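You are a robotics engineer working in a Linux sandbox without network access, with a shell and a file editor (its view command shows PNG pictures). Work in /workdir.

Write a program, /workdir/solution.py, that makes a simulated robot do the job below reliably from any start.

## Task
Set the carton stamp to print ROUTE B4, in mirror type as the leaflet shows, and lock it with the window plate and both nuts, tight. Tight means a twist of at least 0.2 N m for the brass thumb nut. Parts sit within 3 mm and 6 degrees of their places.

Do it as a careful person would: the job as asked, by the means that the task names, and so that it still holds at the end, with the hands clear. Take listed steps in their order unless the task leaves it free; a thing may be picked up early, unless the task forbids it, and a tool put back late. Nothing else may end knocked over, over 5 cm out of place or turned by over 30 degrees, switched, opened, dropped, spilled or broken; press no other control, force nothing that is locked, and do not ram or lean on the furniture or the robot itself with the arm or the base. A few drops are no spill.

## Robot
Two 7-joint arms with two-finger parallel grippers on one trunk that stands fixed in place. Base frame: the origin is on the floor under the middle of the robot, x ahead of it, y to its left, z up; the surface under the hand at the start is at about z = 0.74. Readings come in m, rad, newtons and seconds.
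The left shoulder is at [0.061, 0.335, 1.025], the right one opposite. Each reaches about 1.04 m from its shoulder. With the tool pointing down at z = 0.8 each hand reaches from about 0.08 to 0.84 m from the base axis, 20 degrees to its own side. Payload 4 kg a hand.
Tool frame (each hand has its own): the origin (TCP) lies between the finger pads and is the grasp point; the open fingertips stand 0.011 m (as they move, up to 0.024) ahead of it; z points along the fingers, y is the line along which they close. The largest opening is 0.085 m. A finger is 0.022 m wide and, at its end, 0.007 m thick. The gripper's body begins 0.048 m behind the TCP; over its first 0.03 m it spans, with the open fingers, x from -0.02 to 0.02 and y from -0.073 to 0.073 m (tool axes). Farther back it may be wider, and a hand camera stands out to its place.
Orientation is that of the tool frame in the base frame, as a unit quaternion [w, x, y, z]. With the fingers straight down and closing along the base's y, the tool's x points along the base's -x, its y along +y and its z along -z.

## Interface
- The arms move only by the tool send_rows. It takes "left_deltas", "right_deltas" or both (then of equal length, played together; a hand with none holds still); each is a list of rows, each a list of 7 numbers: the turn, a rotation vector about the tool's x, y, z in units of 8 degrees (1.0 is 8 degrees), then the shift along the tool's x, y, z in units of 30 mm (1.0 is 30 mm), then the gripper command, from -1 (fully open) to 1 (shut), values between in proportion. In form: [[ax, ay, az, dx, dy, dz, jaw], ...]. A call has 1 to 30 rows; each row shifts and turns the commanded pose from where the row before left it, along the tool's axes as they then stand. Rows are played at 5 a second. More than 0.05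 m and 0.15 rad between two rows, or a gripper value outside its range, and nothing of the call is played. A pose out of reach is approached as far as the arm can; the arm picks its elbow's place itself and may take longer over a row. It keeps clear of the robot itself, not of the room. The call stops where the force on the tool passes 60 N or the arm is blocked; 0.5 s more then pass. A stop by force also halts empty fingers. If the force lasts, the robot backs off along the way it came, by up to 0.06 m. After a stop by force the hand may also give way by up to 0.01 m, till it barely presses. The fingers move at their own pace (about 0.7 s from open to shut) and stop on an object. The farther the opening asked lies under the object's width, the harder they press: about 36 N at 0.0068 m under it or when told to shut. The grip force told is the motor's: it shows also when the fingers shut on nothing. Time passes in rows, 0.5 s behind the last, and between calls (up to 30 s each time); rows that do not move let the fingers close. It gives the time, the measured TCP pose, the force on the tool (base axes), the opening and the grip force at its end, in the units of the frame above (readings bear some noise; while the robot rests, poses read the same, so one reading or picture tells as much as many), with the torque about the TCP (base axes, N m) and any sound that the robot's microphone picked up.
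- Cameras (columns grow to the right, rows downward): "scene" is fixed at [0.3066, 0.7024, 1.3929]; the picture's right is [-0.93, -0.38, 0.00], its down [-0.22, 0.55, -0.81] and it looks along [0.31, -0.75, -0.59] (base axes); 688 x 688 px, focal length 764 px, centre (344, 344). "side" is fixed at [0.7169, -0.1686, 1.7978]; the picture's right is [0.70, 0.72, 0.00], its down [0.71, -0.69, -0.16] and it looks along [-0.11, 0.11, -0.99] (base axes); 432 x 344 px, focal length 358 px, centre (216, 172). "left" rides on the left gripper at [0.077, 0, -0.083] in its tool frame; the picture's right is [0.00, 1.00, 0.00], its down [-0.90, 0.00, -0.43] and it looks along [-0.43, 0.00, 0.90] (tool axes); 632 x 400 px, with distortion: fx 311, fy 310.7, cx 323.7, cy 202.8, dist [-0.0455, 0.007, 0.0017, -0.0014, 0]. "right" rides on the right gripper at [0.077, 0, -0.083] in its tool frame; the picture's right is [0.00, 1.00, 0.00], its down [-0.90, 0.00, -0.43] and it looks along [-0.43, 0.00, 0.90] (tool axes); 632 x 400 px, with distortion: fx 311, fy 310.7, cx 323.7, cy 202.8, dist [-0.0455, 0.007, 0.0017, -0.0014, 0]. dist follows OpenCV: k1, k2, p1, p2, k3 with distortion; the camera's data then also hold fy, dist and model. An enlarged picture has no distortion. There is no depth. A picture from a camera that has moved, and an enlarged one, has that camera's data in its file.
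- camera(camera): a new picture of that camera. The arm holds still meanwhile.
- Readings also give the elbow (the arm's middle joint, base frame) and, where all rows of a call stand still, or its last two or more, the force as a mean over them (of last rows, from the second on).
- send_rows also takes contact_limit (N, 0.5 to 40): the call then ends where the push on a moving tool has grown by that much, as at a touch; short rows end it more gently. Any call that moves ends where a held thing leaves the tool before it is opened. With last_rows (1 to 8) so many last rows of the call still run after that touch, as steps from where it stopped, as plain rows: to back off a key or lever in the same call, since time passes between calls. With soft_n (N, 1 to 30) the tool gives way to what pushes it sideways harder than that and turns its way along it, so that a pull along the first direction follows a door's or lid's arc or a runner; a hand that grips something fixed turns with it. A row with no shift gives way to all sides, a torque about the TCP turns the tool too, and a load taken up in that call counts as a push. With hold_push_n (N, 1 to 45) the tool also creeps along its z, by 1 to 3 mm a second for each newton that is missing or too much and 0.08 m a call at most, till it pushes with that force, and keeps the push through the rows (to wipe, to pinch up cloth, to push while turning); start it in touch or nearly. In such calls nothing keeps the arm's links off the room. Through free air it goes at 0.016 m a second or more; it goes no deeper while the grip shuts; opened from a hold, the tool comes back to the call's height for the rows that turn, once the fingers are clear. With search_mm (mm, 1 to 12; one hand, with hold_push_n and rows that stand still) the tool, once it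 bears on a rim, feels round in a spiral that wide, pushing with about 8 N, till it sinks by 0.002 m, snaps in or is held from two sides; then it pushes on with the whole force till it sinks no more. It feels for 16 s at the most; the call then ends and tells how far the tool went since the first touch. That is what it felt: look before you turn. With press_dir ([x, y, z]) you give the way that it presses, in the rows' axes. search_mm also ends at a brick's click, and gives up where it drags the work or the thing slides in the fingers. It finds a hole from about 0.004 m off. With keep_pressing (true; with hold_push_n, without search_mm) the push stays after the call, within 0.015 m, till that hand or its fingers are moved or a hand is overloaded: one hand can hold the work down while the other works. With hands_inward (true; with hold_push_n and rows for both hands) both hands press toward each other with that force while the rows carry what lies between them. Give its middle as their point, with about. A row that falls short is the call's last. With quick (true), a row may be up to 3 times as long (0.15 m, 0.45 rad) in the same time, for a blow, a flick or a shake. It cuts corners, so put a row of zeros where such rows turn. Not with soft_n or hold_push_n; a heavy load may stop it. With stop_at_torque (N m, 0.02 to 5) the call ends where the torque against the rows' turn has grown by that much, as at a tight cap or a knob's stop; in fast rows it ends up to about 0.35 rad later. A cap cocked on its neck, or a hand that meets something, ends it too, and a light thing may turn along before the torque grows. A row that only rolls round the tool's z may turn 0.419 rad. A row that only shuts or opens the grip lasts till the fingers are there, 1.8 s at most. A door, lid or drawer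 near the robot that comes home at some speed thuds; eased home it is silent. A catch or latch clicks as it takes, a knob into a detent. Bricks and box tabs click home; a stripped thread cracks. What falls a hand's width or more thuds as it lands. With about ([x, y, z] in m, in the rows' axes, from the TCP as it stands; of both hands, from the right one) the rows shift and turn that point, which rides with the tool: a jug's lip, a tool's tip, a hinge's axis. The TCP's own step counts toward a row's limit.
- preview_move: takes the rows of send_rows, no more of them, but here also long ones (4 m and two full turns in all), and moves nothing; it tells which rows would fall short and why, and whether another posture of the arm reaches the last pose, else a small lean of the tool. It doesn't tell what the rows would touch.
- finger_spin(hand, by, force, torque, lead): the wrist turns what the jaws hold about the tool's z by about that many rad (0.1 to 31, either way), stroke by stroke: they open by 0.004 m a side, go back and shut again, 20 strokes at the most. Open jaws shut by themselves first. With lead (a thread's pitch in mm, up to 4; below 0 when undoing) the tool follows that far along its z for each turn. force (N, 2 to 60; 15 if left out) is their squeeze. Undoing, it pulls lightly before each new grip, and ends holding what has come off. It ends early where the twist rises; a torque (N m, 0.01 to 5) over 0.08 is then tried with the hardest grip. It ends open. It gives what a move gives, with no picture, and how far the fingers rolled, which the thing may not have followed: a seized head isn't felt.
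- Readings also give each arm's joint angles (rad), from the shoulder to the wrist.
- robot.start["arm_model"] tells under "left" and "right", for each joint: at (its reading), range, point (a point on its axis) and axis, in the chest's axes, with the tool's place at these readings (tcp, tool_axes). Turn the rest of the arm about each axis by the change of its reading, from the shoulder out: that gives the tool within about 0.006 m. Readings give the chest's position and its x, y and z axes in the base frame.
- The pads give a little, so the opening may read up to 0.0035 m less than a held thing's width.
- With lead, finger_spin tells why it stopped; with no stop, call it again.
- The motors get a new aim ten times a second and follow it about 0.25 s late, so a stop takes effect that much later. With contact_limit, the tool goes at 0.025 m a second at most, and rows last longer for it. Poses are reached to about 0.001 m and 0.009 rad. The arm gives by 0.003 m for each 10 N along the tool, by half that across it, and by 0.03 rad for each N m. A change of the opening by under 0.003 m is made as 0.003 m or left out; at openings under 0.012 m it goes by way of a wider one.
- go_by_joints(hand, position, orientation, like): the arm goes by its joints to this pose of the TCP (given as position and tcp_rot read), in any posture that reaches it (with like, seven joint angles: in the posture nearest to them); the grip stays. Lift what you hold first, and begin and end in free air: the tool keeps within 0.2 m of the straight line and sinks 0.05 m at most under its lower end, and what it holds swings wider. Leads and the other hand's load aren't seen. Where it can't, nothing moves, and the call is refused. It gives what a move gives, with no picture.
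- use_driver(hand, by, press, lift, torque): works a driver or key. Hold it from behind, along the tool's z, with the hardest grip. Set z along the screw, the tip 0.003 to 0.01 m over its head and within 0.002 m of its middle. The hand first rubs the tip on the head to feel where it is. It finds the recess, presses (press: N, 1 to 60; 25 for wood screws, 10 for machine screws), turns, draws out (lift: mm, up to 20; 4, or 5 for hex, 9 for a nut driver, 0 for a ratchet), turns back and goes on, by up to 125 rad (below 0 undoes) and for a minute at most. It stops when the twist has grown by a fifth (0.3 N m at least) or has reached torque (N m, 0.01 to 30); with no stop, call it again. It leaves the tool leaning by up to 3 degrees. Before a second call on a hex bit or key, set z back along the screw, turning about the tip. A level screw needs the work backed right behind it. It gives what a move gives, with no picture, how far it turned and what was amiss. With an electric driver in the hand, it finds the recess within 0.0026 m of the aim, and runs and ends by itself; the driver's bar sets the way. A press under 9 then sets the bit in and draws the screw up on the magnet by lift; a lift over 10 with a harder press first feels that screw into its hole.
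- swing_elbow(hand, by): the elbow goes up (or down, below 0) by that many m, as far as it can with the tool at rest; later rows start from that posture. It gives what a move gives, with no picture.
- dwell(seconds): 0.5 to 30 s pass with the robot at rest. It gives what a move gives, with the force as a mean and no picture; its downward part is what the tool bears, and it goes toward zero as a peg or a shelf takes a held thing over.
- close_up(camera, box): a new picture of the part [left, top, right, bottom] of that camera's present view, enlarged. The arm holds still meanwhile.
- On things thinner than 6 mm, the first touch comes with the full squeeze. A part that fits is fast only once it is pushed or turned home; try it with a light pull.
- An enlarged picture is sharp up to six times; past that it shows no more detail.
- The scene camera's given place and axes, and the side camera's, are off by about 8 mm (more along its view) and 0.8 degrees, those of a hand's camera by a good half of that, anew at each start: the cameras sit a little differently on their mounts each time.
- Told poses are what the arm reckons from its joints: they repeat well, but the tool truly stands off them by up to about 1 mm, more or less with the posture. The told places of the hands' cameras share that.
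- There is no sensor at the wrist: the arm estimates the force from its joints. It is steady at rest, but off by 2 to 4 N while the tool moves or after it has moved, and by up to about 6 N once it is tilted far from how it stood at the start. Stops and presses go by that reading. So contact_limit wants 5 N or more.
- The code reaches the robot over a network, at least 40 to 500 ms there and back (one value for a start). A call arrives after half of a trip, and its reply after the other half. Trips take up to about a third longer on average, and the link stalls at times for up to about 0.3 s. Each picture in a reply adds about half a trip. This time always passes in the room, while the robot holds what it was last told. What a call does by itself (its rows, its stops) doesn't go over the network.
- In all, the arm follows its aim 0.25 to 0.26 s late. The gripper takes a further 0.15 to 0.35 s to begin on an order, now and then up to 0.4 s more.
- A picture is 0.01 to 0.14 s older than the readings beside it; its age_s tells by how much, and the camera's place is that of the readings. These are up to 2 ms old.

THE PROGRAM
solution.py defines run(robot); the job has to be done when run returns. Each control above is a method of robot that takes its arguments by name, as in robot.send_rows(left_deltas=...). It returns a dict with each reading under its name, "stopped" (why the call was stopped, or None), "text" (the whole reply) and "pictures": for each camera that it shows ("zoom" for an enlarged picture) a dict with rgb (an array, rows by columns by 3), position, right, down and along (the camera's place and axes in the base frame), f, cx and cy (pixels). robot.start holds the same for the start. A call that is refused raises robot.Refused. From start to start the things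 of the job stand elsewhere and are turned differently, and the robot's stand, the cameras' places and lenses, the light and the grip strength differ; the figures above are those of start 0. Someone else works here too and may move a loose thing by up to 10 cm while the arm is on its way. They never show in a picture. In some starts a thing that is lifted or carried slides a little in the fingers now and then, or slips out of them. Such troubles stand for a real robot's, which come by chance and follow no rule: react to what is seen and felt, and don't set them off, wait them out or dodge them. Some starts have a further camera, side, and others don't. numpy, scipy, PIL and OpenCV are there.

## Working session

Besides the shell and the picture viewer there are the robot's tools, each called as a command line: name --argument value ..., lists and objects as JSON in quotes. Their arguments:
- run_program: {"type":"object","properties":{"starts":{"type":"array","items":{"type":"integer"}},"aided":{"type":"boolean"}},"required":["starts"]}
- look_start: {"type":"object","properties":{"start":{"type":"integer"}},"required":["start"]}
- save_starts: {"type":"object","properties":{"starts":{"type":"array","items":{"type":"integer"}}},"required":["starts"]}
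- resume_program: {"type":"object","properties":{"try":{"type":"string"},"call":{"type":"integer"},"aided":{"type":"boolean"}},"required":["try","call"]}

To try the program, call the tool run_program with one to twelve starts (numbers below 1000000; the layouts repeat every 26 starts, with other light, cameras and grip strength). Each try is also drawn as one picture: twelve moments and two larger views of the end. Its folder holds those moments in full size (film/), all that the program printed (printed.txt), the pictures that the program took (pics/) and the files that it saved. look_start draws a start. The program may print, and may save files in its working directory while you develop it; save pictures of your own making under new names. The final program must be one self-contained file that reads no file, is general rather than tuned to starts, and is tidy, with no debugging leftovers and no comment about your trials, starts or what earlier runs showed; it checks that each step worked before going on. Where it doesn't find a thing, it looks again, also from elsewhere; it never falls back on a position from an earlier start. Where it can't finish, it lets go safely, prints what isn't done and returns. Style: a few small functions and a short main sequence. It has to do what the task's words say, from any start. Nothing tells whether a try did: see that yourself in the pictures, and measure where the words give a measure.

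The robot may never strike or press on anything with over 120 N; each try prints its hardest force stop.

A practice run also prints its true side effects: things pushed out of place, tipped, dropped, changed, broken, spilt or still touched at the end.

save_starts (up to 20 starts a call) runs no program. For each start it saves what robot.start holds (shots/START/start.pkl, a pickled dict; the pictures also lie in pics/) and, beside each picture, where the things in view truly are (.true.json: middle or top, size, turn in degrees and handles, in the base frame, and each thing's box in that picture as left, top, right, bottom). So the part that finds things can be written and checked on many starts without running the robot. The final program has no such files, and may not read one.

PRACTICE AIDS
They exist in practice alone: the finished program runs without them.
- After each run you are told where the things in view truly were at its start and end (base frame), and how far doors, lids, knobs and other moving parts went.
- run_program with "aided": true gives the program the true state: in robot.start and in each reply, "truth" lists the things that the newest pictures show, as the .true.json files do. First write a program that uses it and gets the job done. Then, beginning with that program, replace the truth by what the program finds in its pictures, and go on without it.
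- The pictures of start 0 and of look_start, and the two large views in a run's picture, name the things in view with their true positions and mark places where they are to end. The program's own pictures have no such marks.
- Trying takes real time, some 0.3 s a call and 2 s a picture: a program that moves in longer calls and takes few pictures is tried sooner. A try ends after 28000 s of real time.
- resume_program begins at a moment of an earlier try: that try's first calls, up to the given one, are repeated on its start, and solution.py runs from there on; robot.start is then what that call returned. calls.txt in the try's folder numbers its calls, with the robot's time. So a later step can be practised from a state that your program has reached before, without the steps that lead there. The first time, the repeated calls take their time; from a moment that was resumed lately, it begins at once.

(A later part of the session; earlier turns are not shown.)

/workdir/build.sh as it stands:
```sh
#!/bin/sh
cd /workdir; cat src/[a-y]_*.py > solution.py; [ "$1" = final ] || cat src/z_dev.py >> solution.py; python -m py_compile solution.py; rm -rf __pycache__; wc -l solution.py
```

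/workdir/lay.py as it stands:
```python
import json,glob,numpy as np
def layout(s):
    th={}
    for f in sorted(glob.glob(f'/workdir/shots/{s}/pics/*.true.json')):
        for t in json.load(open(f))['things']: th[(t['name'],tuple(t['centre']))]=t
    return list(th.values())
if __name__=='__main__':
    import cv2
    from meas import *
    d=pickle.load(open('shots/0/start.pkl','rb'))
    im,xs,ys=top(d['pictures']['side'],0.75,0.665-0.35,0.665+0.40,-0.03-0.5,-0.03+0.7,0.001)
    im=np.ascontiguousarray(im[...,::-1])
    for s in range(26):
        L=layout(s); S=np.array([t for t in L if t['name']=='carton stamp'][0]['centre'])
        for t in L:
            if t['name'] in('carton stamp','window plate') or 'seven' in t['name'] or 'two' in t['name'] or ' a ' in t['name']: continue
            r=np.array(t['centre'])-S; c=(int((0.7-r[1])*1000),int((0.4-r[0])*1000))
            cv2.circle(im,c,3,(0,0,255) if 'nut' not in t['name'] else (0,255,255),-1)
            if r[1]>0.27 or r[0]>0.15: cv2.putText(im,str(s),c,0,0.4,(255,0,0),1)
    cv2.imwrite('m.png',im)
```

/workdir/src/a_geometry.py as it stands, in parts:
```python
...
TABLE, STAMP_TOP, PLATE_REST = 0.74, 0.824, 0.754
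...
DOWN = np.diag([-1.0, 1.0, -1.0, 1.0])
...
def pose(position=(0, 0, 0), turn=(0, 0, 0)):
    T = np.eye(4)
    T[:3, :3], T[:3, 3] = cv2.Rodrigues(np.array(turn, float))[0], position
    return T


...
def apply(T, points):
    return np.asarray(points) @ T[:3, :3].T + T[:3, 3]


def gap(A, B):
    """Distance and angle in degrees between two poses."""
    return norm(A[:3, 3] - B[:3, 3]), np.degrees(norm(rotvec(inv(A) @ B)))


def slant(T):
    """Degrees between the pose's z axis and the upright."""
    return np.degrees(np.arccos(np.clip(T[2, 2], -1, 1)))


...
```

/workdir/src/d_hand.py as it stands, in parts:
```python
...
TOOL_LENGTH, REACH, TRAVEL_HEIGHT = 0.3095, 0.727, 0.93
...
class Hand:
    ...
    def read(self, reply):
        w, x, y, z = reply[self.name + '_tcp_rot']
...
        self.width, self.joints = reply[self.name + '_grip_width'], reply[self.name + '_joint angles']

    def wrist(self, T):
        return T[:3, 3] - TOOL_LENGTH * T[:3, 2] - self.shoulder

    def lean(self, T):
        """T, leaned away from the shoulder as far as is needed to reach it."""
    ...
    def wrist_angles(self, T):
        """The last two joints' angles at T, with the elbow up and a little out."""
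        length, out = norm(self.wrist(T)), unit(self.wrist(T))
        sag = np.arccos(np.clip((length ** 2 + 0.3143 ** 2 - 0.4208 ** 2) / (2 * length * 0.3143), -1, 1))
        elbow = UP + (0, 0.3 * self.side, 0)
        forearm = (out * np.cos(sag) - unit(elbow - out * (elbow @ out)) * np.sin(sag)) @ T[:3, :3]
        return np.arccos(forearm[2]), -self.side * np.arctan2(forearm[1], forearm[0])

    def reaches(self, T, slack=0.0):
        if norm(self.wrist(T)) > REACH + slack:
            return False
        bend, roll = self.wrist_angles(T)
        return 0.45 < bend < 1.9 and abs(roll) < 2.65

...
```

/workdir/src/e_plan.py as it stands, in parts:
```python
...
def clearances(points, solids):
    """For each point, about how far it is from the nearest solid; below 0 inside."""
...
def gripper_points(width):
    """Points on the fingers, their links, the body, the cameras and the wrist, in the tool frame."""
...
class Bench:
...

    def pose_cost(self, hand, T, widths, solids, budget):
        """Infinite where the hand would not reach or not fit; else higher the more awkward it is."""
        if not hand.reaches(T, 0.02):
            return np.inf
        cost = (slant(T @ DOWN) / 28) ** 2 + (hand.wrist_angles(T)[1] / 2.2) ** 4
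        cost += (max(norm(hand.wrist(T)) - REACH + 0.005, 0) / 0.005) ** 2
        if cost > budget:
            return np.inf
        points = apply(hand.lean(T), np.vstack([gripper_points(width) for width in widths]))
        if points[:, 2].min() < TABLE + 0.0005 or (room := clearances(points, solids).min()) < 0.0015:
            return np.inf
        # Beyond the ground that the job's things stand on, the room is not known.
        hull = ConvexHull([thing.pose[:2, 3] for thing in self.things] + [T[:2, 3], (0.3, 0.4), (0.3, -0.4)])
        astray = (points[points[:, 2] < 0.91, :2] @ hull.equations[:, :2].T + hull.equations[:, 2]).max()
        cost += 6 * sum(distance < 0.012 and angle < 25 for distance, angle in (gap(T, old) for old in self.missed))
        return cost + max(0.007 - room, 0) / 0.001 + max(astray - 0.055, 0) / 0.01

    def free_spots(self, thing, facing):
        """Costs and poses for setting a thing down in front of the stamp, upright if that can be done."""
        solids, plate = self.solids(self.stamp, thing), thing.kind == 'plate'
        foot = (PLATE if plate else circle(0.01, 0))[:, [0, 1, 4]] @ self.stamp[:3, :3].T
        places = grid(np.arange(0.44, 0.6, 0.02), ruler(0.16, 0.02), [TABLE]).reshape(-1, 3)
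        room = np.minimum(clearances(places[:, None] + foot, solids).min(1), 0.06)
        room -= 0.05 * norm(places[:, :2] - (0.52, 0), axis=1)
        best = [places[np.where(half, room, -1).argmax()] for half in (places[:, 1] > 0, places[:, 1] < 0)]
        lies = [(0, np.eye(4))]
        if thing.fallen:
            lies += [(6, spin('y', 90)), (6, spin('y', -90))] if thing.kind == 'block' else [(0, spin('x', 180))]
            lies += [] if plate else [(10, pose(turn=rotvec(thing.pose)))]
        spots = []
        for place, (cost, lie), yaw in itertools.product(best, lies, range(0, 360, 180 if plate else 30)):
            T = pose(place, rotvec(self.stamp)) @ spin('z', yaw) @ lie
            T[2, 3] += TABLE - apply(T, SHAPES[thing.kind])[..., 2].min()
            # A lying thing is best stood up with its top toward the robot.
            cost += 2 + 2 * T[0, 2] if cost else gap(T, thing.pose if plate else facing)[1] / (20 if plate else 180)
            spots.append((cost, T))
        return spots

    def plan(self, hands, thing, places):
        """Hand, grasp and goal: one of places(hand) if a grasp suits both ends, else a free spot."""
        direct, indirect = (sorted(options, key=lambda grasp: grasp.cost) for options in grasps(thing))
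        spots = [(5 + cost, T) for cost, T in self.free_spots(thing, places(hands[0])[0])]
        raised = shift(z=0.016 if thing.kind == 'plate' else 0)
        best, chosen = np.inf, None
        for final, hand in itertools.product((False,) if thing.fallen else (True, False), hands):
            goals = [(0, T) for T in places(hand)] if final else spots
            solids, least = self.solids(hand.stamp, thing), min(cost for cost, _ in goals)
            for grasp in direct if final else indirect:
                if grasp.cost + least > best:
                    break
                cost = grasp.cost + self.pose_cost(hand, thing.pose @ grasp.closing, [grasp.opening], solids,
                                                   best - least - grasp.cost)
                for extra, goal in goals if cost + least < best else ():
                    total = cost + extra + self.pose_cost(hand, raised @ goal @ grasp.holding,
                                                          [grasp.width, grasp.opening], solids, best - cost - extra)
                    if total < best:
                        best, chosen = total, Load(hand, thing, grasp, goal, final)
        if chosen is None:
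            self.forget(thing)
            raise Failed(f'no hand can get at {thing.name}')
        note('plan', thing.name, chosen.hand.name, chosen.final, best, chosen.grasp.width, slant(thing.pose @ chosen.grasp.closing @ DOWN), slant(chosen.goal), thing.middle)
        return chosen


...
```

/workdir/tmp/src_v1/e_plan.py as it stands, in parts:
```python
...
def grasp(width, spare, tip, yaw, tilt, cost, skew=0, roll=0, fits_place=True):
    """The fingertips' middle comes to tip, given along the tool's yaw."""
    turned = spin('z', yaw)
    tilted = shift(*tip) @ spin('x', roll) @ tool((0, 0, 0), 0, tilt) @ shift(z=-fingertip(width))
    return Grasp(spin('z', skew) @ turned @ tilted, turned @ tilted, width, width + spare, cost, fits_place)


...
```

```bash
cd /workdir && python - <<'EOF'
p='src/e_plan.py'; s=open(p).read()
a=s.index('    def pose_cost('); b=s.index('    def free_spots(')
s=s[:a]+'''    def pose_cost(self, hand, T, grasp, solids, budget=np.inf):
        """Infinite where the hand would not reach or not fit; else higher the more awkward it is."""
        if not hand.reaches(T, 0.02):
            return np.inf
        cost = (slant(T @ DOWN) / 28) ** 2 + (hand.wrist_angles(T)[1] / 2.2) ** 4
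        cost += (max(norm(hand.wrist(T)) - REACH + 0.005, 0) / 0.005) ** 2
        for width, least, ample in ((grasp.opening, 0.0015, 0.007), (grasp.width, 0.0005, 0.0035)):
            if cost > budget:
                return np.inf
            points = apply(hand.lean(T), gripper_points(width))
            if points[:, 2].min() < TABLE + 0.0005 or (room := clearances(points, solids).min()) < least:
                return np.inf
            cost += max(ample - room, 0) / 0.0013
        # Beyond the ground that the job's things stand on, the room is not known.
        hull = ConvexHull([thing.pose[:2, 3] for thing in self.things] + [T[:2, 3], (0.3, 0.4), (0.3, -0.4)])
        astray = (points[points[:, 2] < 0.91, :2] @ hull.equations[:, :2].T + hull.equations[:, 2]).max()
        cost += 6 * sum(distance < 0.012 and angle < 25 for distance, angle in (gap(T, old) for old in self.missed))
        return cost + max(astray - 0.055, 0) / 0.01

'''+s[b:]
s=s.replace('''                cost = grasp.cost + self.pose_cost(hand, thing.pose @ grasp.closing, [grasp.opening], solids,
                                                   best - least - grasp.cost)
''','''                cost = grasp.cost
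                cost += self.pose_cost(hand, thing.pose @ grasp.closing, grasp, solids, best - least - cost)
''')
s=s.replace('''                    total = cost + extra + self.pose_cost(hand, raised @ goal @ grasp.holding,
                                                          [grasp.width, grasp.opening], solids, best - cost - extra)
''','''                    total = cost + extra
                    total += self.pose_cost(hand, raised @ goal @ grasp.holding, grasp, solids, best - total)
''')
s=s.replace("spots = [(5 + cost, T) for","spots = [(6 + cost, T) for")
open(p,'w').write(s)
EOF
./build.sh final; (python p1.py 0 1 2 3 4 5 6 7 8 9 10 11 12 > a.txt 2>&1 & python p1.py 13 14 15 16 17 18 19 20 21 22 23 24 25 > b.txt 2>&1; wait); cat a.txt b.txt
```

```text
1132 solution.py
0 Tl4/6 Er5/18 pr4/14 z11/1 3s
1 Tl3/6 4>r7/6 pl8/22 z15/1 nr3/0 5s
2 Rl4/6 Or7/0 pl3/11 z11/4 3s
3 Or3/18 Bl3/30 pr3/10 z11/2 3s
4 Or4/18 Tl3/6 4>r6/0 pl8/22 z15/1 nr4/0 nl9/0 5s
5 4r3/12 pl4/14 z11/1 3s
6 Ur4/18 pr3/10 z11/2 3s
7 Or3/0 Ur3/6 Tl3/18 4r4/18 pr11/28 z15/1 5s
8 Rl3/18 Ul4/18 Tl3/12 Er4/12 pl3/11 z11/4 3s
9 R>l8/18 Or3/6 Ur5/18 pr3/10 z11/2 4s
10 O>r10/0 Ur4/18 T>l8/6 Er5/12 pl4/14 z11/1 6s
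11 E>r11/24 Bl3/0 pl3/11 z11/4 3s
12 T>l14/30 4r3/12 pl4/14 z11/1 3s
13 Bl3/0 4r5/12 pl4/14 z11/1 3s
14 Ul6/0 pr4/14 z11/1 3s
15 4>r7/12 pl4/14 z11/1 4s
16 Tl3/6 El3/6 pl3/11 z11/4 3s
17 O>l7/6 4>r7/12 pl8/22 z15/1 nr4/0 5s
18 Or4/6 Ur4/12 Tl5/12 Bl3/6 pl4/14 z11/1 3s
19 Er3/0 B>l8/18 4l3/6 pl3/14 z11/1 4s
20 Ur5/18 T>l7/6 Er4/18 Bl3/6 pl3/11 z11/4 5s
21 Er3/12 Bl4/0 pr3/10 z11/2 3s
22 U>r6/0 E>r10/0 Bl5/0 4r5/12 pl4/14 z11/1 5s
23 T>r8/0 4r3/0 pr4/14 z11/1 4s
24 Er4/0 4>r13/24 pl4/14 z11/1 nl3/0 4s
25 R>l8/18 Ur3/6 4r4/18 pr4/14 z11/1 4s
```

```bash
cd /workdir; cat build.sh; wc -l src/*; cat src/a_geometry.py src/b_vision.py
```

```text
#!/bin/sh
cd /workdir; cat src/[a-y]_*.py > solution.py; [ "$1" = final ] || cat src/z_dev.py >> solution.py; python -m py_compile solution.py; rm -rf __pycache__; wc -l solution.py
  123 src/a_geometry.py
  178 src/b_vision.py
  162 src/c_find.py
  165 src/d_hand.py
  229 src/e_plan.py
  275 src/f_job.py
   40 src/z_dev.py
 1172 total
"""Sets the carton stamp to print ROUTE B4 and locks it with the window plate and two nuts.

Lengths are in m. A pose is a 4 x 4 matrix in the base frame. A loose thing has its origin
in the middle of its underside, the stamp in the middle of its top.
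"""
import functools
import itertools
import re
from dataclasses import dataclass

import cv2
import numpy as np
from numpy.linalg import inv, norm
from scipy.optimize import least_squares
from scipy.spatial import ConvexHull
from scipy.spatial.transform import Rotation

TEXT = 'ROUTEB4'
TABLE, STAMP_TOP, PLATE_REST = 0.74, 0.824, 0.754
POCKET_PITCH, POCKET_DEPTH, STUD_X, STUD_TOP = 0.021, 0.010, 0.112, 0.016
PLATE_SEAT, NUT_SEAT, THREAD_PITCH, TIGHT = 0.002, 0.008, 1.25, 0.35
UP = np.array([0.0, 0.0, 1.0])
DOWN = np.diag([-1.0, 1.0, -1.0, 1.0])


class Failed(Exception):
    """A step could not be done."""


class Lost(Exception):
    """The thing has slipped out of the fingers."""


# ---------------------------------------------------------------- geometry

def unit(v):
    return v / np.maximum(norm(v, axis=-1, keepdims=True), 1e-12)


def pose(position=(0, 0, 0), turn=(0, 0, 0)):
    T = np.eye(4)
    T[:3, :3], T[:3, 3] = cv2.Rodrigues(np.array(turn, float))[0], position
    return T


def shift(x=0.0, y=0.0, z=0.0):
    return pose((x, y, z))


def spin(axis, degrees):
    return pose(turn=np.radians(degrees) * np.eye(3)['xyz'.index(axis)])


def tool(position, yaw=0.0, tilt=0.0):
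    """Fingers down. At yaw 0 the camera is on the robot's side; tilt lifts the camera."""
    return pose(position) @ spin('z', yaw) @ DOWN @ spin('y', tilt)


def rotvec(T):
    return Rotation.from_matrix(T[:3, :3]).as_rotvec()


def apply(T, points):
    return np.asarray(points) @ T[:3, :3].T + T[:3, 3]


def gap(A, B):
    """Distance and angle in degrees between two poses."""
    return norm(A[:3, 3] - B[:3, 3]), np.degrees(norm(rotvec(inv(A) @ B)))


def slant(T):
    """Degrees between the pose's z axis and the upright."""
    return np.degrees(np.arccos(np.clip(T[2, 2], -1, 1)))


def ruler(half, step):
    return np.arange(-round(half / step), round(half / step) + 1) * step


def grid(xs, ys, zs=(0.0,)):
    return np.stack(np.meshgrid(xs, ys, zs, indexing='ij'), -1)


def box(half_x, half_y, low, high, T=np.eye(4)):
    """The eight corners of a box."""
    return apply(T, grid((-half_x, half_x), (-half_y, half_y), (low, high)).reshape(8, 3))


SHAPES = {
    'block': np.array([box(0.009, 0.015, 0, 0.012), box(0.009, 0.01, 0.012, 0.032), box(0.0085, 0.0097, 0.032, 0.036)]),
    'nut': np.array([box(0.0127, 0.0034, 0, 0.013, spin('z', angle)) for angle in range(0, 180, 30)]),
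    'plate': np.array([box(0.0275, 0.023, 0, 0.006, shift(x)) for x in (0.1005, -0.1005)]
                      + [box(0.073, 0.0059, 0, 0.006, shift(y=y)) for y in (0.0171, -0.0171)]),
}


def kind_of(name):
    return name if name in SHAPES else 'block'


@dataclass(eq=False)
class Thing:
    """A block, named after its type if that is known, a nut or the plate."""
    name: str
    pose: np.ndarray
    fallen: bool = False
    placed: bool = False
    front_known: bool = False

    @property
    def kind(self):
        return kind_of(self.name)

    @property
    def corners(self):
        return apply(self.pose, SHAPES[self.kind])

    @property
    def middle(self):
        return apply(self.pose, SHAPES[self.kind][..., 2].max() / 2 * UP)


# ---------------------------------------------------------------- pictures

def orange(rgb):
    return rgb[..., 0] - rgb[..., 1]


def yellow(rgb):
    return rgb[..., 1] - rgb[..., 2]


def blue(rgb):
    return rgb[..., 2] - rgb[..., 0]


def brown(rgb):
    return -rgb[..., 2]


def tint(rgb):
    return np.minimum(abs(blue(rgb)) / (rgb.mean(-1) + 0.1), 0.4)


def shows(rgb, what):
    """Where the colour is that of a block's rubber pad, or of a whole block, a nut or the plate."""
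    level, warm = rgb.mean(-1) + 0.05, -blue(rgb)
    hue = orange(rgb) / np.maximum(warm, 1e-3)
    pad = (orange(rgb) > 0.2) & (hue > 0.53) & (hue < 0.95)
    beige = (yellow(rgb) > 0.085 * level) & (warm < 0.35 * level) & (hue < 0.42) & (level > 0.25)
    brass = (warm > 0.52 * rgb[..., 0] + 0.04) & (hue < 0.4)
    return {'pad': pad, 'block': pad | beige, 'nut': brass, 'plate': warm < -0.5 * level}[what]


class View:
    """A picture, balanced so that the table is about white, with the pose of its camera."""

    def __init__(self, picture, white, correction):
        self.rgb = cv2.GaussianBlur((picture['rgb'] / white).astype(np.float32), (0, 0), 0.8)
        self.pose = pose(picture['position'])
        self.pose[:3, :3] = np.c_[picture['right'], picture['down'], picture['along']]
        self.pose = self.pose @ correction
        self.f, self.centre = picture['f'], np.array([picture['cx'], picture['cy']]) - 0.5

    def sample(self, points):
        """The colours at these points; nan outside the picture."""
        p = apply(inv(self.pose), points)
        pixels = (p[..., :2] / np.maximum(p[..., 2:], 1e-3) * self.f + self.centre).astype(np.float32)
        colours = cv2.remap(self.rgb, pixels.reshape(len(p), -1, 2), None, cv2.INTER_LINEAR,
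                            borderValue=(np.nan,) * 3)
        return colours.reshape(p.shape)

    def patch(self, T, half_x, half_y, step, outside=1.0):
        """The xy plane of T as seen square on, with the points that it shows."""
        points = apply(T, grid(ruler(half_x, step), ruler(half_y, step))[:, :, 0])
        return np.nan_to_num(self.sample(points), nan=outside), points


def match(view, T, templates, step, colour, reach, yaws):
    """Score, name and pose of the template that best fits the xy plane of T, turned and shifted."""
    best = -1.0, None, T
    size = next(iter(templates.values())).shape
    half = (np.array(size) - 1) // 2
    for yaw in yaws:
        turned = T @ spin('z', yaw)
        rgb, points = view.patch(turned, *(half * step + reach), step)
        image = colour(rgb)
        variance = cv2.blur(image * image, size[::-1]) - cv2.blur(image, size[::-1]) ** 2
        contrast = np.sqrt(variance[half[0]:-half[0], half[1]:-half[1]] + 0.03 ** 2)
        for name, template in templates.items():
            scores = cv2.matchTemplate(image, template, cv2.TM_CCORR) / contrast
            i, j = np.unravel_index(scores.argmax(), scores.shape)
            if scores[i, j] > best[0]:
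                best = scores[i, j], name, pose(points[i + half[0], j + half[1]], rotvec(turned))
    return best


def template(image):
    return ((image - image.mean()) / image.std() / image.size).astype(np.float32)


def rectangle(half_x, half_y, low, high, x=0.0, inward=1, count=8):
    """An outline: rows of x, y, the way into the coloured side, and the wall's foot and top."""
    rows = []
    for k, side in itertools.product(np.linspace(-0.75, 0.75, count), (1, -1)):
        rows.append((x + side * half_x, k * half_y, -side * inward, 0, low, high))
        rows.append((x + k * half_x, side * half_y, 0, -side * inward, low, high))
    return np.array(rows)


def circle(radius, z, inward=1):
    return np.array([(radius * np.cos(a), radius * np.sin(a), -inward * np.cos(a), -inward * np.sin(a), z, z)
                     for a in np.radians(np.arange(0, 360, 10))])


def edges(view, T, outline, colour, reach):
    """Points of the outline, and for each the plane through the camera that holds its edge."""
    camera = inv(view.pose) @ T
    inward = np.c_[outline[:, 2:4], np.zeros(len(outline))]
    along = np.cross(inward, UP)
    wall_seen = ((inv(camera)[:2, 3] - outline[:, :2]) * outline[:, 2:4]).sum(1) < 0
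    points = np.c_[outline[:, :2], np.where(wall_seen, outline[:, 4], outline[:, 5])]
    steps = np.linspace(-reach, reach, 41)
    lines = points[:, None] + steps[:, None] * inward[:, None]
    profile = np.mean([colour(view.sample(apply(T, lines + k * along[:, None])))
                       for k in ruler(0.001, 0.0005)], 0)
    rise = np.nan_to_num(profile[:, 4:] - profile[:, :-4])
    peak = rise.argmax(1)
    weight = np.maximum(rise - 0.6 * rise.max(1, keepdims=True), 0) + 1e-9
    weight *= abs(np.arange(37) - peak[:, None]) < 8
    found = points + (weight @ steps[2:-2] / weight.sum(1))[:, None] * inward
    planes = unit(np.cross(apply(camera, found), along @ camera[:3, :3].T))
    clear = (rise.max(1) > 0.02) & (peak > 0) & (peak < 36) & np.isfinite(profile).all(1)
    return points[clear], planes[clear]


def solve(misses, spread, scale):
    """The robust least squares solution; spread tells how far each unknown may plausibly go."""
    spread = np.array(spread, float)
    free = spread > 0

    def full(x):
        values = np.zeros(len(spread))
        values[free] = x * spread[free]
        return values

    def residuals(x):
        miss = misses(full(x)) / scale
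        return np.r_[miss / (1 + miss * miss) ** 0.25, 0.5 * x]

    return full(least_squares(residuals, np.zeros(free.sum()), method='lm', diff_step=1e-4).x)


def fit(view, T, outline, colour, spread, reaches=(0.004, 0.002, 0.001)):
    """Moves T till the outline lies on the colour's edges; also gives the share that does."""
    for reach in reaches:
        points, planes = edges(view, T, outline, colour, reach)
        camera = inv(view.pose) @ T

        def misses(x):
            return (apply(camera @ pose(x[:3], x[3:]), points) * planes).sum(1)

        x = solve(misses, spread, reach / 6)
        T = T @ pose(x[:3], x[3:])
    return (abs(misses(x)) < 0.0005).sum() / len(outline), T


POCKETS = np.vstack([rectangle(0.0095, 0.0155, 0, 0, POCKET_PITCH * k, count=6) for k in range(-3, 4)])
ON_TABLE = (0.01, 0.01, 0, 0, 0, 0.2)


def find_stamp(view, near, reach, yaws):
    """The row of pockets: a coloured slot in the grey top of the stamp."""
    p = abs(grid(ruler(0.1, 0.002), ruler(0.022, 0.002))[:, :, 0])
    slot = (p[..., 0] < 0.0725) & (p[..., 1] < 0.0155)
    score, _, T = match(view, near, {'stamp': template(slot)}, 0.002, tint, reach, yaws)
    return score, T


def calibrate(views, stamp):
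    """The stamp's pose and the error in the camera's mount, from views of the pockets."""
    seen = []
    for view in views:
        T = max((find_stamp(view, stamp @ shift(z=z), 0.03, range(-4, 5, 2)) for z in ruler(0.02, 0.004)),
                key=lambda found: found[0])[1]
        share, T = fit(view, T, POCKETS, brown, (0.01, 0.01, 0.01, 0.02, 0.02, 0.05), (0.006, 0.003, 0.001))
        if share > 0.5:
            seen.append((inv(view.pose), *edges(view, T, POCKETS, brown, 0.001)))
    if len(seen) < len(views) - 1:
        raise Failed('the pockets of the stamp are not seen clearly')

    def misses(x):
        T, mount = stamp @ pose(x[:3], x[3:6]), inv(pose(x[6:9], x[9:]))
        return np.concatenate([(apply(mount @ camera @ T, points) * planes).sum(1)
                               for camera, points, planes in seen])

    x = solve(misses, (0.02, 0.02, 0, 0, 0, 0.05) + (0.003,) * 3 + (0.005,) * 3, 0.0005)
    return stamp @ pose(x[:3], x[3:6]), pose(x[6:9], x[9:])
```

```bash
cd /workdir; cat src/c_find.py src/d_hand.py
```

```text
# ---------------------------------------------------------------- finding things

GLYPHS = {  # The strokes of the mirrored type, in mm.
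    'R': [(5.3, -7), (5.3, 7), (0.5, 7), (-1.8, 5), (-1.8, 2), (1, 0), (5.3, 0), (1, -1), (-4.5, -7.3)],
    'O': [(5.9 * np.cos(a), 7 * np.sin(a)) for a in np.linspace(0, 2 * np.pi, 17)],
    'U': [(-5.7, 7), (-5.7, -3), (-3.5, -6.3), (0, -7), (3.5, -6.3), (5.7, -3), (5.7, 7)],
    'T': [(-6, 7), (6, 7), (0, 7), (0, -7)],
    'E': [(-3.5, 7), (3.6, 7), (3.6, 0), (-3.4, 0), (3.6, 0), (3.6, -7), (-3.8, -7)],
    'B': [(4.4, 0.3), (0, 0.3), (-2.5, 1.8), (-3, 4.5), (-1, 7), (4.4, 7), (4.4, -7), (-1, -7),
          (-3.8, -6), (-4.6, -3), (-2, 0)],
    '4': [(-2.6, -7), (-2.6, 7), (4.7, -1.8), (-4.5, -1.8)],
    '7': [(3, 7), (-3.5, 7), (2, -7)],
    '2': [(3.8, 5), (1, 7), (-1.8, 6), (-2.7, 2.8), (-1, -1), (3, -7), (-4.2, -7)],
    'A': [(-5.5, -7.3), (0, 6.8), (5.5, -7.3), (3, -2.3), (-3, -2.3)],
}
PAD = rectangle(0.0085, 0.0097, 0.032, 0.0336)
NUT = np.vstack([circle(0.0128, 0.013), circle(0.0042, 0.013, inward=-1)])
PLATE = np.vstack([rectangle(0.128, 0.023, 0, 0.006, count=12),
                   rectangle(0.073, 0.01125, 0, 0.006, inward=-1, count=12)])


def type_face(strokes):
    image = np.zeros((245, 245), np.uint8)
    image[122 - 85:122 + 86, 122 - 97:122 + 98] = 255
    cv2.polylines(image, [np.int32(np.array(strokes)[:, ::-1] * 10 + 122)], False, 0, 36)
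    return template(cv2.resize(cv2.blur(image, (9, 9)), (49, 49), interpolation=cv2.INTER_AREA))


FACES = {name: type_face(strokes) for name, strokes in GLYPHS.items()}


def peaks(mask, blur, least):
    mass = cv2.GaussianBlur(mask.astype(np.float32), (0, 0), blur)
    return (mass > least) & (mass == cv2.dilate(mass, np.ones((3 * blur, 3 * blur))))


def spots(view, kind):
    """Places where the pad of an upright block, or a nut, seems to show."""
    what, height = ('pad', 0.034) if kind == 'block' else ('nut', 0.01)
    rgb, points = view.patch(shift(0.65, 0, TABLE + height), 0.4, 0.62, 0.002)
    woody = cv2.blur((-blue(rgb) > 0.2 * rgb[..., 0] + 0.04).astype(np.float32), (27, 27))
    return points[peaks(shows(rgb, what), 4, 0.09) & (woody < 0.6)]


def find_block(view, point, floor=TABLE):
    """The upright block whose top shows near this point, or None."""
    lift = shift(z=0.0348)
    T = match(view, shift(*point[:2], floor) @ lift, FACES, 0.0005, orange, 0.006, range(0, 360, 8))[2]
    for _ in range(2):
        T = fit(view, T @ inv(lift), PAD, orange, ON_TABLE, (0.002, 0.001))[1]
        score, name, T = match(view, T @ lift, FACES, 0.0005, orange, 0.001, (0, 90, 180, 270))
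    share, T = fit(view, T @ inv(lift), PAD, orange, ON_TABLE, (0.002, 0.001))
    return Thing(name, T) if score > 0.72 and share > 0.6 else None


def find_nut(view, point, floor=TABLE):
    radius = norm(grid(ruler(0.017, 0.0005), ruler(0.017, 0.0005))[:, :, 0], axis=-1)
    ring = {'nut': template((radius > 0.0042) & (radius < 0.0128))}
    score, _, T = match(view, shift(*point[:2], floor + 0.013), ring, 0.0005, yellow, 0.008, [0])
    share, T = fit(view, T @ shift(z=-0.013), NUT, yellow, (0.01, 0.01, 0, 0, 0, 0), (0.002, 0.001))
    return Thing('nut', T) if score > 0.72 and share > 0.6 else None


def find_plate(view, near, reach, yaws):
    p = abs(grid(ruler(0.14, 0.002), ruler(0.034, 0.002))[:, :, 0])
    shape = (p[..., 0] < 0.128) & (p[..., 1] < 0.023) & ((p[..., 0] > 0.073) | (p[..., 1] > 0.011))
    score, _, T = match(view, near @ shift(z=0.004), {'plate': template(shape)}, 0.002, blue, reach, yaws)
    share, T = fit(view, T @ shift(z=-0.004), PLATE, blue, ON_TABLE)
    return Thing('plate', T) if score > 0.72 and share > 0.3 else None


def find_leaflet(view, stamp):
    """The leaflet's foot: a long step from shadow to white behind the stamp."""
    p = grid(ruler(0.22, 0.002), ruler(0.008, 0.002))[:, :, 0]
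    step = {'leaflet': template(np.sign(p[..., 1]) * (abs(p[..., 0]) < 0.2))}
    behind = stamp @ shift(0, 0.22, TABLE - STAMP_TOP)
    score, _, T = match(view, behind, step, 0.002, lambda rgb: rgb[..., 2], 0.15, range(-10, 11))
    return score, T


def label_contrast(view, block):
    """How strongly a dark print stands out on the block's front."""
    face = view.sample(apply(block, grid(ruler(0.0065, 0.0003), [-0.01], 0.0215 + ruler(0.0065, 0.0003))))
    dark, light = np.percentile(face.mean(-1), (8, 75))
    return 1 - dark / light


def slid(view, thing, offsets):
    """A thing that may have moved straight up or down: how well it is seen, and its pose."""
    outline, colour = {'block': (PAD, orange), 'nut': (NUT, yellow), 'plate': (PLATE, blue)}[thing.kind]
    found = [fit(view, shift(z=z) @ thing.pose, outline, colour, (0, 0, 0.005, 0, 0, 0), (0.002, 0.001))
             for z in offsets]
    return max(found, key=lambda option: option[0])


class Sketch:
    """A view's votes for a kind of thing, on the xy plane of T: 1 its colour, -1 another, 0 unknown."""

    def __init__(self, view, T, half, step, kind):
        rgb, self.points = view.patch(T, *half, step, outside=0)
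        rgb = cv2.GaussianBlur(rgb, (0, 0), 0.7)
        self.votes = np.where(shows(rgb, kind), 1.0, -1.0 * (rgb.mean(-1) > 0.2))
        self.into, self.step = inv(T), step
        self.camera = apply(self.into, view.pose[:3, 3])

    def cover(self, corners):
        """The part of the sketch that these boxes take up."""
        rays = apply(self.into, corners) - self.camera
        on_plane = (self.camera - rays * self.camera[2] / rays[..., 2:])[..., :2]
        pixels = on_plane / self.step + (np.array(self.votes.shape) - 1) / 2
        mask = np.zeros(self.votes.shape, np.uint8)
        for part in np.int32(pixels[..., ::-1] * 16).copy():
            cv2.fillConvexPoly(mask, cv2.convexHull(part), 1, shift=4)
        return mask.view(bool)

    def contrast(self, corners):
        """2 where the boxes fill a patch of the colour exactly."""
        inside = self.cover(corners)
        rim = cv2.dilate(inside.view(np.uint8), np.ones((9, 9))).view(bool) & ~inside
        return sum(sign * self.votes[part].sum() / (abs(self.votes[part]).sum() + 0.1 * part.sum() + 1)
                   for sign, part in ((1, inside), (-1, rim)))


LIES = {'block': [spin('x', 0), spin('y', 90), spin('x', 104), spin('x', 180), spin('y', 60), spin('y', 120)],
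        'nut': [spin('x', angle) for angle in (0, 45, 90)],
        'plate': [spin('x', angle) for angle in (0, 30, 60, 90)]}


def find_fallen(sketches, kind, point):
    """The pose, however it lies, in which a thing near this point best fills its colour in all sketches."""
    middle = SHAPES[kind][..., 2].max() / 2 * UP
    shape, random = SHAPES[kind] - middle, np.random.default_rng(0)
    size = np.ptp(shape.reshape(-1, 3), axis=0)
    levers = np.hypot(np.roll(size, 1), np.roll(size, 2)) / 2

    def score(T):
        corners = apply(T, shape)
        sunk = max(TABLE - 0.001 - corners[..., 2].min(), 0)
        return sum(sketch.votes[sketch.cover(corners)].sum() for sketch in sketches) - sunk * 3e5

    def climb(T, tries, step):
        best = score(T)
        for _ in range(tries):
            x = random.normal(0, step, 6) * (random.random(6) < 0.4)
            moved = pose(x[:3]) @ T @ pose(turn=x[3:] / levers)
            if (tried := score(moved)) > best:
                best, T = tried, moved
        return best, T

    for lies, yaws in ((LIES[kind][:2], range(0, 180, 15)), (LIES[kind], range(0, 360, 20))):
        poses = [pose(point) @ spin('z', yaw) @ lie for lie in lies for yaw in yaws]
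        for keep, tries, step in ((12, 40, 0.004), (4, 150, 0.002), (1, 300, 0.0008)):
            ranked = sorted((climb(T, tries, step) for T in poses), key=lambda found: -found[0])
            poses = [T for _, T in ranked[:keep]]
        point = poses[0][:3, 3]
    T = poses[0] @ spin('x', 180 * (kind != 'block' and slant(poses[0]) > 90)) @ pose(-middle)
    thing = Thing(kind, T, fallen=True)
    contrast = np.median([sketch.contrast(thing.corners) for sketch in sketches])
    note('fallen', kind, contrast, thing.middle, slant(T))
    return thing if contrast > 1.1 else None


# ---------------------------------------------------------------- the arms

MOUNT = pose((0.0769, 0, -0.0829)) @ spin('y', -25.5) @ spin('z', 90)
TOOL_LENGTH, REACH, TRAVEL_HEIGHT = 0.3095, 0.727, 0.93
HOME_JOINTS = (-0.4, 0.45, -0.5, 1.6, 0.25, 1.2, 0.9)


def fingertip(width):
    """How far the fingertips stand ahead of the TCP at this opening."""
    return np.sqrt(0.0575 ** 2 - (width / 2 - 0.0057) ** 2) - 0.033


def swing_and_twist(T):
    swing = unit(np.cross(-UP, T[:3, 2])) * np.arccos(np.clip(-T[2, 2], -1, 1))
    level = pose(turn=-swing) @ T @ DOWN
    return swing, np.arctan2(level[1, 0], level[0, 0])


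def swung(position, swing, twist):
    return pose(position, swing) @ pose(turn=twist * UP) @ DOWN


def eased(T, most):
    """The tool pose T with its lean cut down to so many radians."""
    swing, twist = swing_and_twist(T)
    return swung(T[:3, 3], unit(swing) * min(norm(swing), most), twist)


class Hand:
    """One arm with its gripper and its camera."""

    def __init__(self, robot, name):
        self.robot, self.name, self.side = robot, name, 1 if name == 'left' else -1
        self.shoulder = np.array(robot.start['chest position']) + (0.06, 0.33 * self.side, 0)
        self.white = np.median(robot.start['pictures'][name]['rgb'].reshape(-1, 3), 0)
        self.correction, self.stamp, self.jaw = np.eye(4), None, -1.0
        self.offset, self.looks, self.load = np.zeros(3), 0, None
        self.read(robot.start)

    def read(self, reply):
        w, x, y, z = reply[self.name + '_tcp_rot']
        self.at = pose(reply[self.name + '_position'] + self.offset, Rotation.from_quat([x, y, z, w]).as_rotvec())
        self.aim, self.calls, self.stopped = self.at, 0, reply.get('stopped') or ''
        self.width, self.joints = reply[self.name + '_grip_width'], reply[self.name + '_joint angles']

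    def wrist(self, T):
        return T[:3, 3] - TOOL_LENGTH * T[:3, 2] - self.shoulder

    def lean(self, T):
        """T, leaned away from the shoulder as far as is needed to reach it."""
        for _ in range(400):
            if norm(self.wrist(T)) <= REACH:
                break
            axis = unit(np.cross(T[:3, 2], T[:3, 3] - self.shoulder))
            T = T @ pose(turn=0.002 * axis @ T[:3, :3])
        return T

    def wrist_angles(self, T):
        """The last two joints' angles at T, with the elbow up and a little out."""
        length, out = norm(self.wrist(T)), unit(self.wrist(T))
        sag = np.arccos(np.clip((length ** 2 + 0.3143 ** 2 - 0.4208 ** 2) / (2 * length * 0.3143), -1, 1))
        elbow = UP + (0, 0.3 * self.side, 0)
        forearm = (out * np.cos(sag) - unit(elbow - out * (elbow @ out)) * np.sin(sag)) @ T[:3, :3]
        return np.arccos(forearm[2]), -self.side * np.arctan2(forearm[1], forearm[0])

    def reaches(self, T, slack=0.0):
        if norm(self.wrist(T)) > REACH + slack:
            return False
        bend, roll = self.wrist_angles(T)
        return 0.45 < bend < 1.9 and abs(roll) < 2.65

    def way_to(self, goal, step):
        """A straight way that turns the tool in the direction that its last joint allows."""
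        (swing0, twist0), (swing1, twist1) = swing_and_twist(self.aim), swing_and_twist(goal)
        start, line, ways = self.aim[:3, 3], goal[:3, 3] - self.aim[:3, 3], []
        for twist in (twist1 - twist0 + np.pi) % (2 * np.pi) + np.array([-1, -3, 1]) * np.pi:
            count = int(max(norm(line) / step, (abs(twist) + norm(swing1 - swing0)) / 0.12)) + 1
            way = [self.lean(swung(start + k * line, swing0 + k * (swing1 - swing0), twist0 + k * twist))
                   for k in np.arange(1, count + 1) / count]
            rolls = np.unwrap([self.joints[6]] + [self.wrist_angles(T)[1] for T in way])
            ways.append((abs(rolls[-1]), way))
        return min(ways, key=lambda option: option[0])[1]

    def play(self, way, **options):
        """Sends the poses as rows; tells whether the tool got to the last one."""
        for first in range(0, len(way), 30):
            poses, calls = [self.aim] + way[first:first + 30], self.calls + 1
            steps = [inv(a) @ b for a, b in zip(poses, poses[1:])]
            rows = [np.r_[np.degrees(rotvec(d)) / 8, d[:3, 3] / 0.03, self.jaw].tolist() for d in steps]
            self.read(self.robot.send_rows(**{self.name + '_deltas': rows}, **options))
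            if self.load and ('left the tool' in self.stopped or self.width < self.load.grasp.width - 0.004):
                raise Lost
            distance, angle = gap(poses[-1], self.at)
            if self.stopped or distance > 0.005 or angle > 1.7:
                return False
            # The readings scatter round the commanded pose, so they correct it only in part.
            off, weight = inv(poses[-1]) @ self.at, 1 / min(calls, 5)
            self.aim, self.calls = poses[-1] @ pose(weight * off[:3, 3], weight * rotvec(off)), calls
        return True

    def feel_to(self, goal, limit=8):
        """Goes slowly and stops at a touch."""
        return self.play(self.way_to(goal, 0.003), contact_limit=limit)

    def move(self, goal, step=0.035):
        for _ in range(3):
            way = self.way_to(goal, step)
            if self.play(way + way[-1:]):
                return
            if 'force' in self.stopped or 'blocked' in self.stopped:
                break
        raise Failed(f'the {self.name} hand did not get where it was sent ({self.stopped or "out of reach"})')

    def rise(self, height=TRAVEL_HEIGHT):
        if self.aim[2, 3] < height - 0.005:
            self.move(shift(z=height - self.aim[2, 3]) @ self.aim, 0.02)

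    def travel(self, goal):
        """Up, across and down."""
        self.rise()
        self.move(shift(z=max(TRAVEL_HEIGHT - goal[2, 3], 0)) @ goal)
        if goal[2, 3] < TRAVEL_HEIGHT:
            self.move(goal, 0.02)

    def park(self):
        home = tool((0.42, 0.39 * self.side, 0.98), 90 * self.side)
        if gap(self.at, home)[0] > 0.01:
            self.travel(home)
        if abs(np.subtract(self.joints, HOME_JOINTS)).max() > 1.2:
            x, y, z, w = Rotation.from_matrix(home[:3, :3]).as_quat().tolist()
            self.read(self.robot.go_by_joints(hand=self.name, position=home[:3, 3].tolist(),
                                              orientation=[w, x, y, z], like=list(HOME_JOINTS)))

    def grip(self, width):
        jaw = float(np.clip(1 - 2 * width / 0.085, -1, 1))
        if jaw != self.jaw:
            self.jaw = jaw
            self.play([self.aim] * 3)

    def spin(self, by, torque):
        """Turns the nut between the fingers; gives the angle, and the twist that stopped it or 0."""
        lead = THREAD_PITCH if by > 0 else -THREAD_PITCH
        reply = self.robot.finger_spin(hand=self.name, by=by, lead=lead, torque=torque)
        self.read(reply)
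        self.jaw = 1 - 2 * self.width / 0.085
        told = re.search(r'([\d.]+) N m', self.stopped)
        return reply['fingers rolled'], float(told[1]) if told else torque * ('twist' in self.stopped)

    def look(self, point=None, half=0.03):
        """The whole view, or an enlarged one of the surroundings of a point."""
        box = np.array([0, 0, 632, 400])
        if point is not None:
            p = apply(inv(self.at @ MOUNT @ self.correction), point + grid(*[(-half, half)] * 2).reshape(-1, 3))
            pixels = np.clip(311 * p[:, :2] / np.maximum(p[:, 2:], 0.01) + (323, 202), 0, (632, 400))
            size = np.clip(np.ptp(pixels, axis=0), (106, 68), (632, 400))
            corner = np.clip((pixels.min(0) + pixels.max(0) - size) / 2, 0, (632, 400) - size)
            box = np.r_[corner, corner + size].astype(int)
        picture = self.robot.close_up(camera=self.name, box=box.tolist())['pictures']['zoom']
        # The tool's readings stand a little off the camera's; they are brought in line with those.
        self.looks += 1
        off = (picture['position'] - (self.at @ MOUNT)[:3, 3]) / min(self.looks, 10)
        self.offset, self.at, self.aim = self.offset + off, pose(off) @ self.at, pose(off) @ self.aim
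        return View(picture, self.white, self.correction)
```

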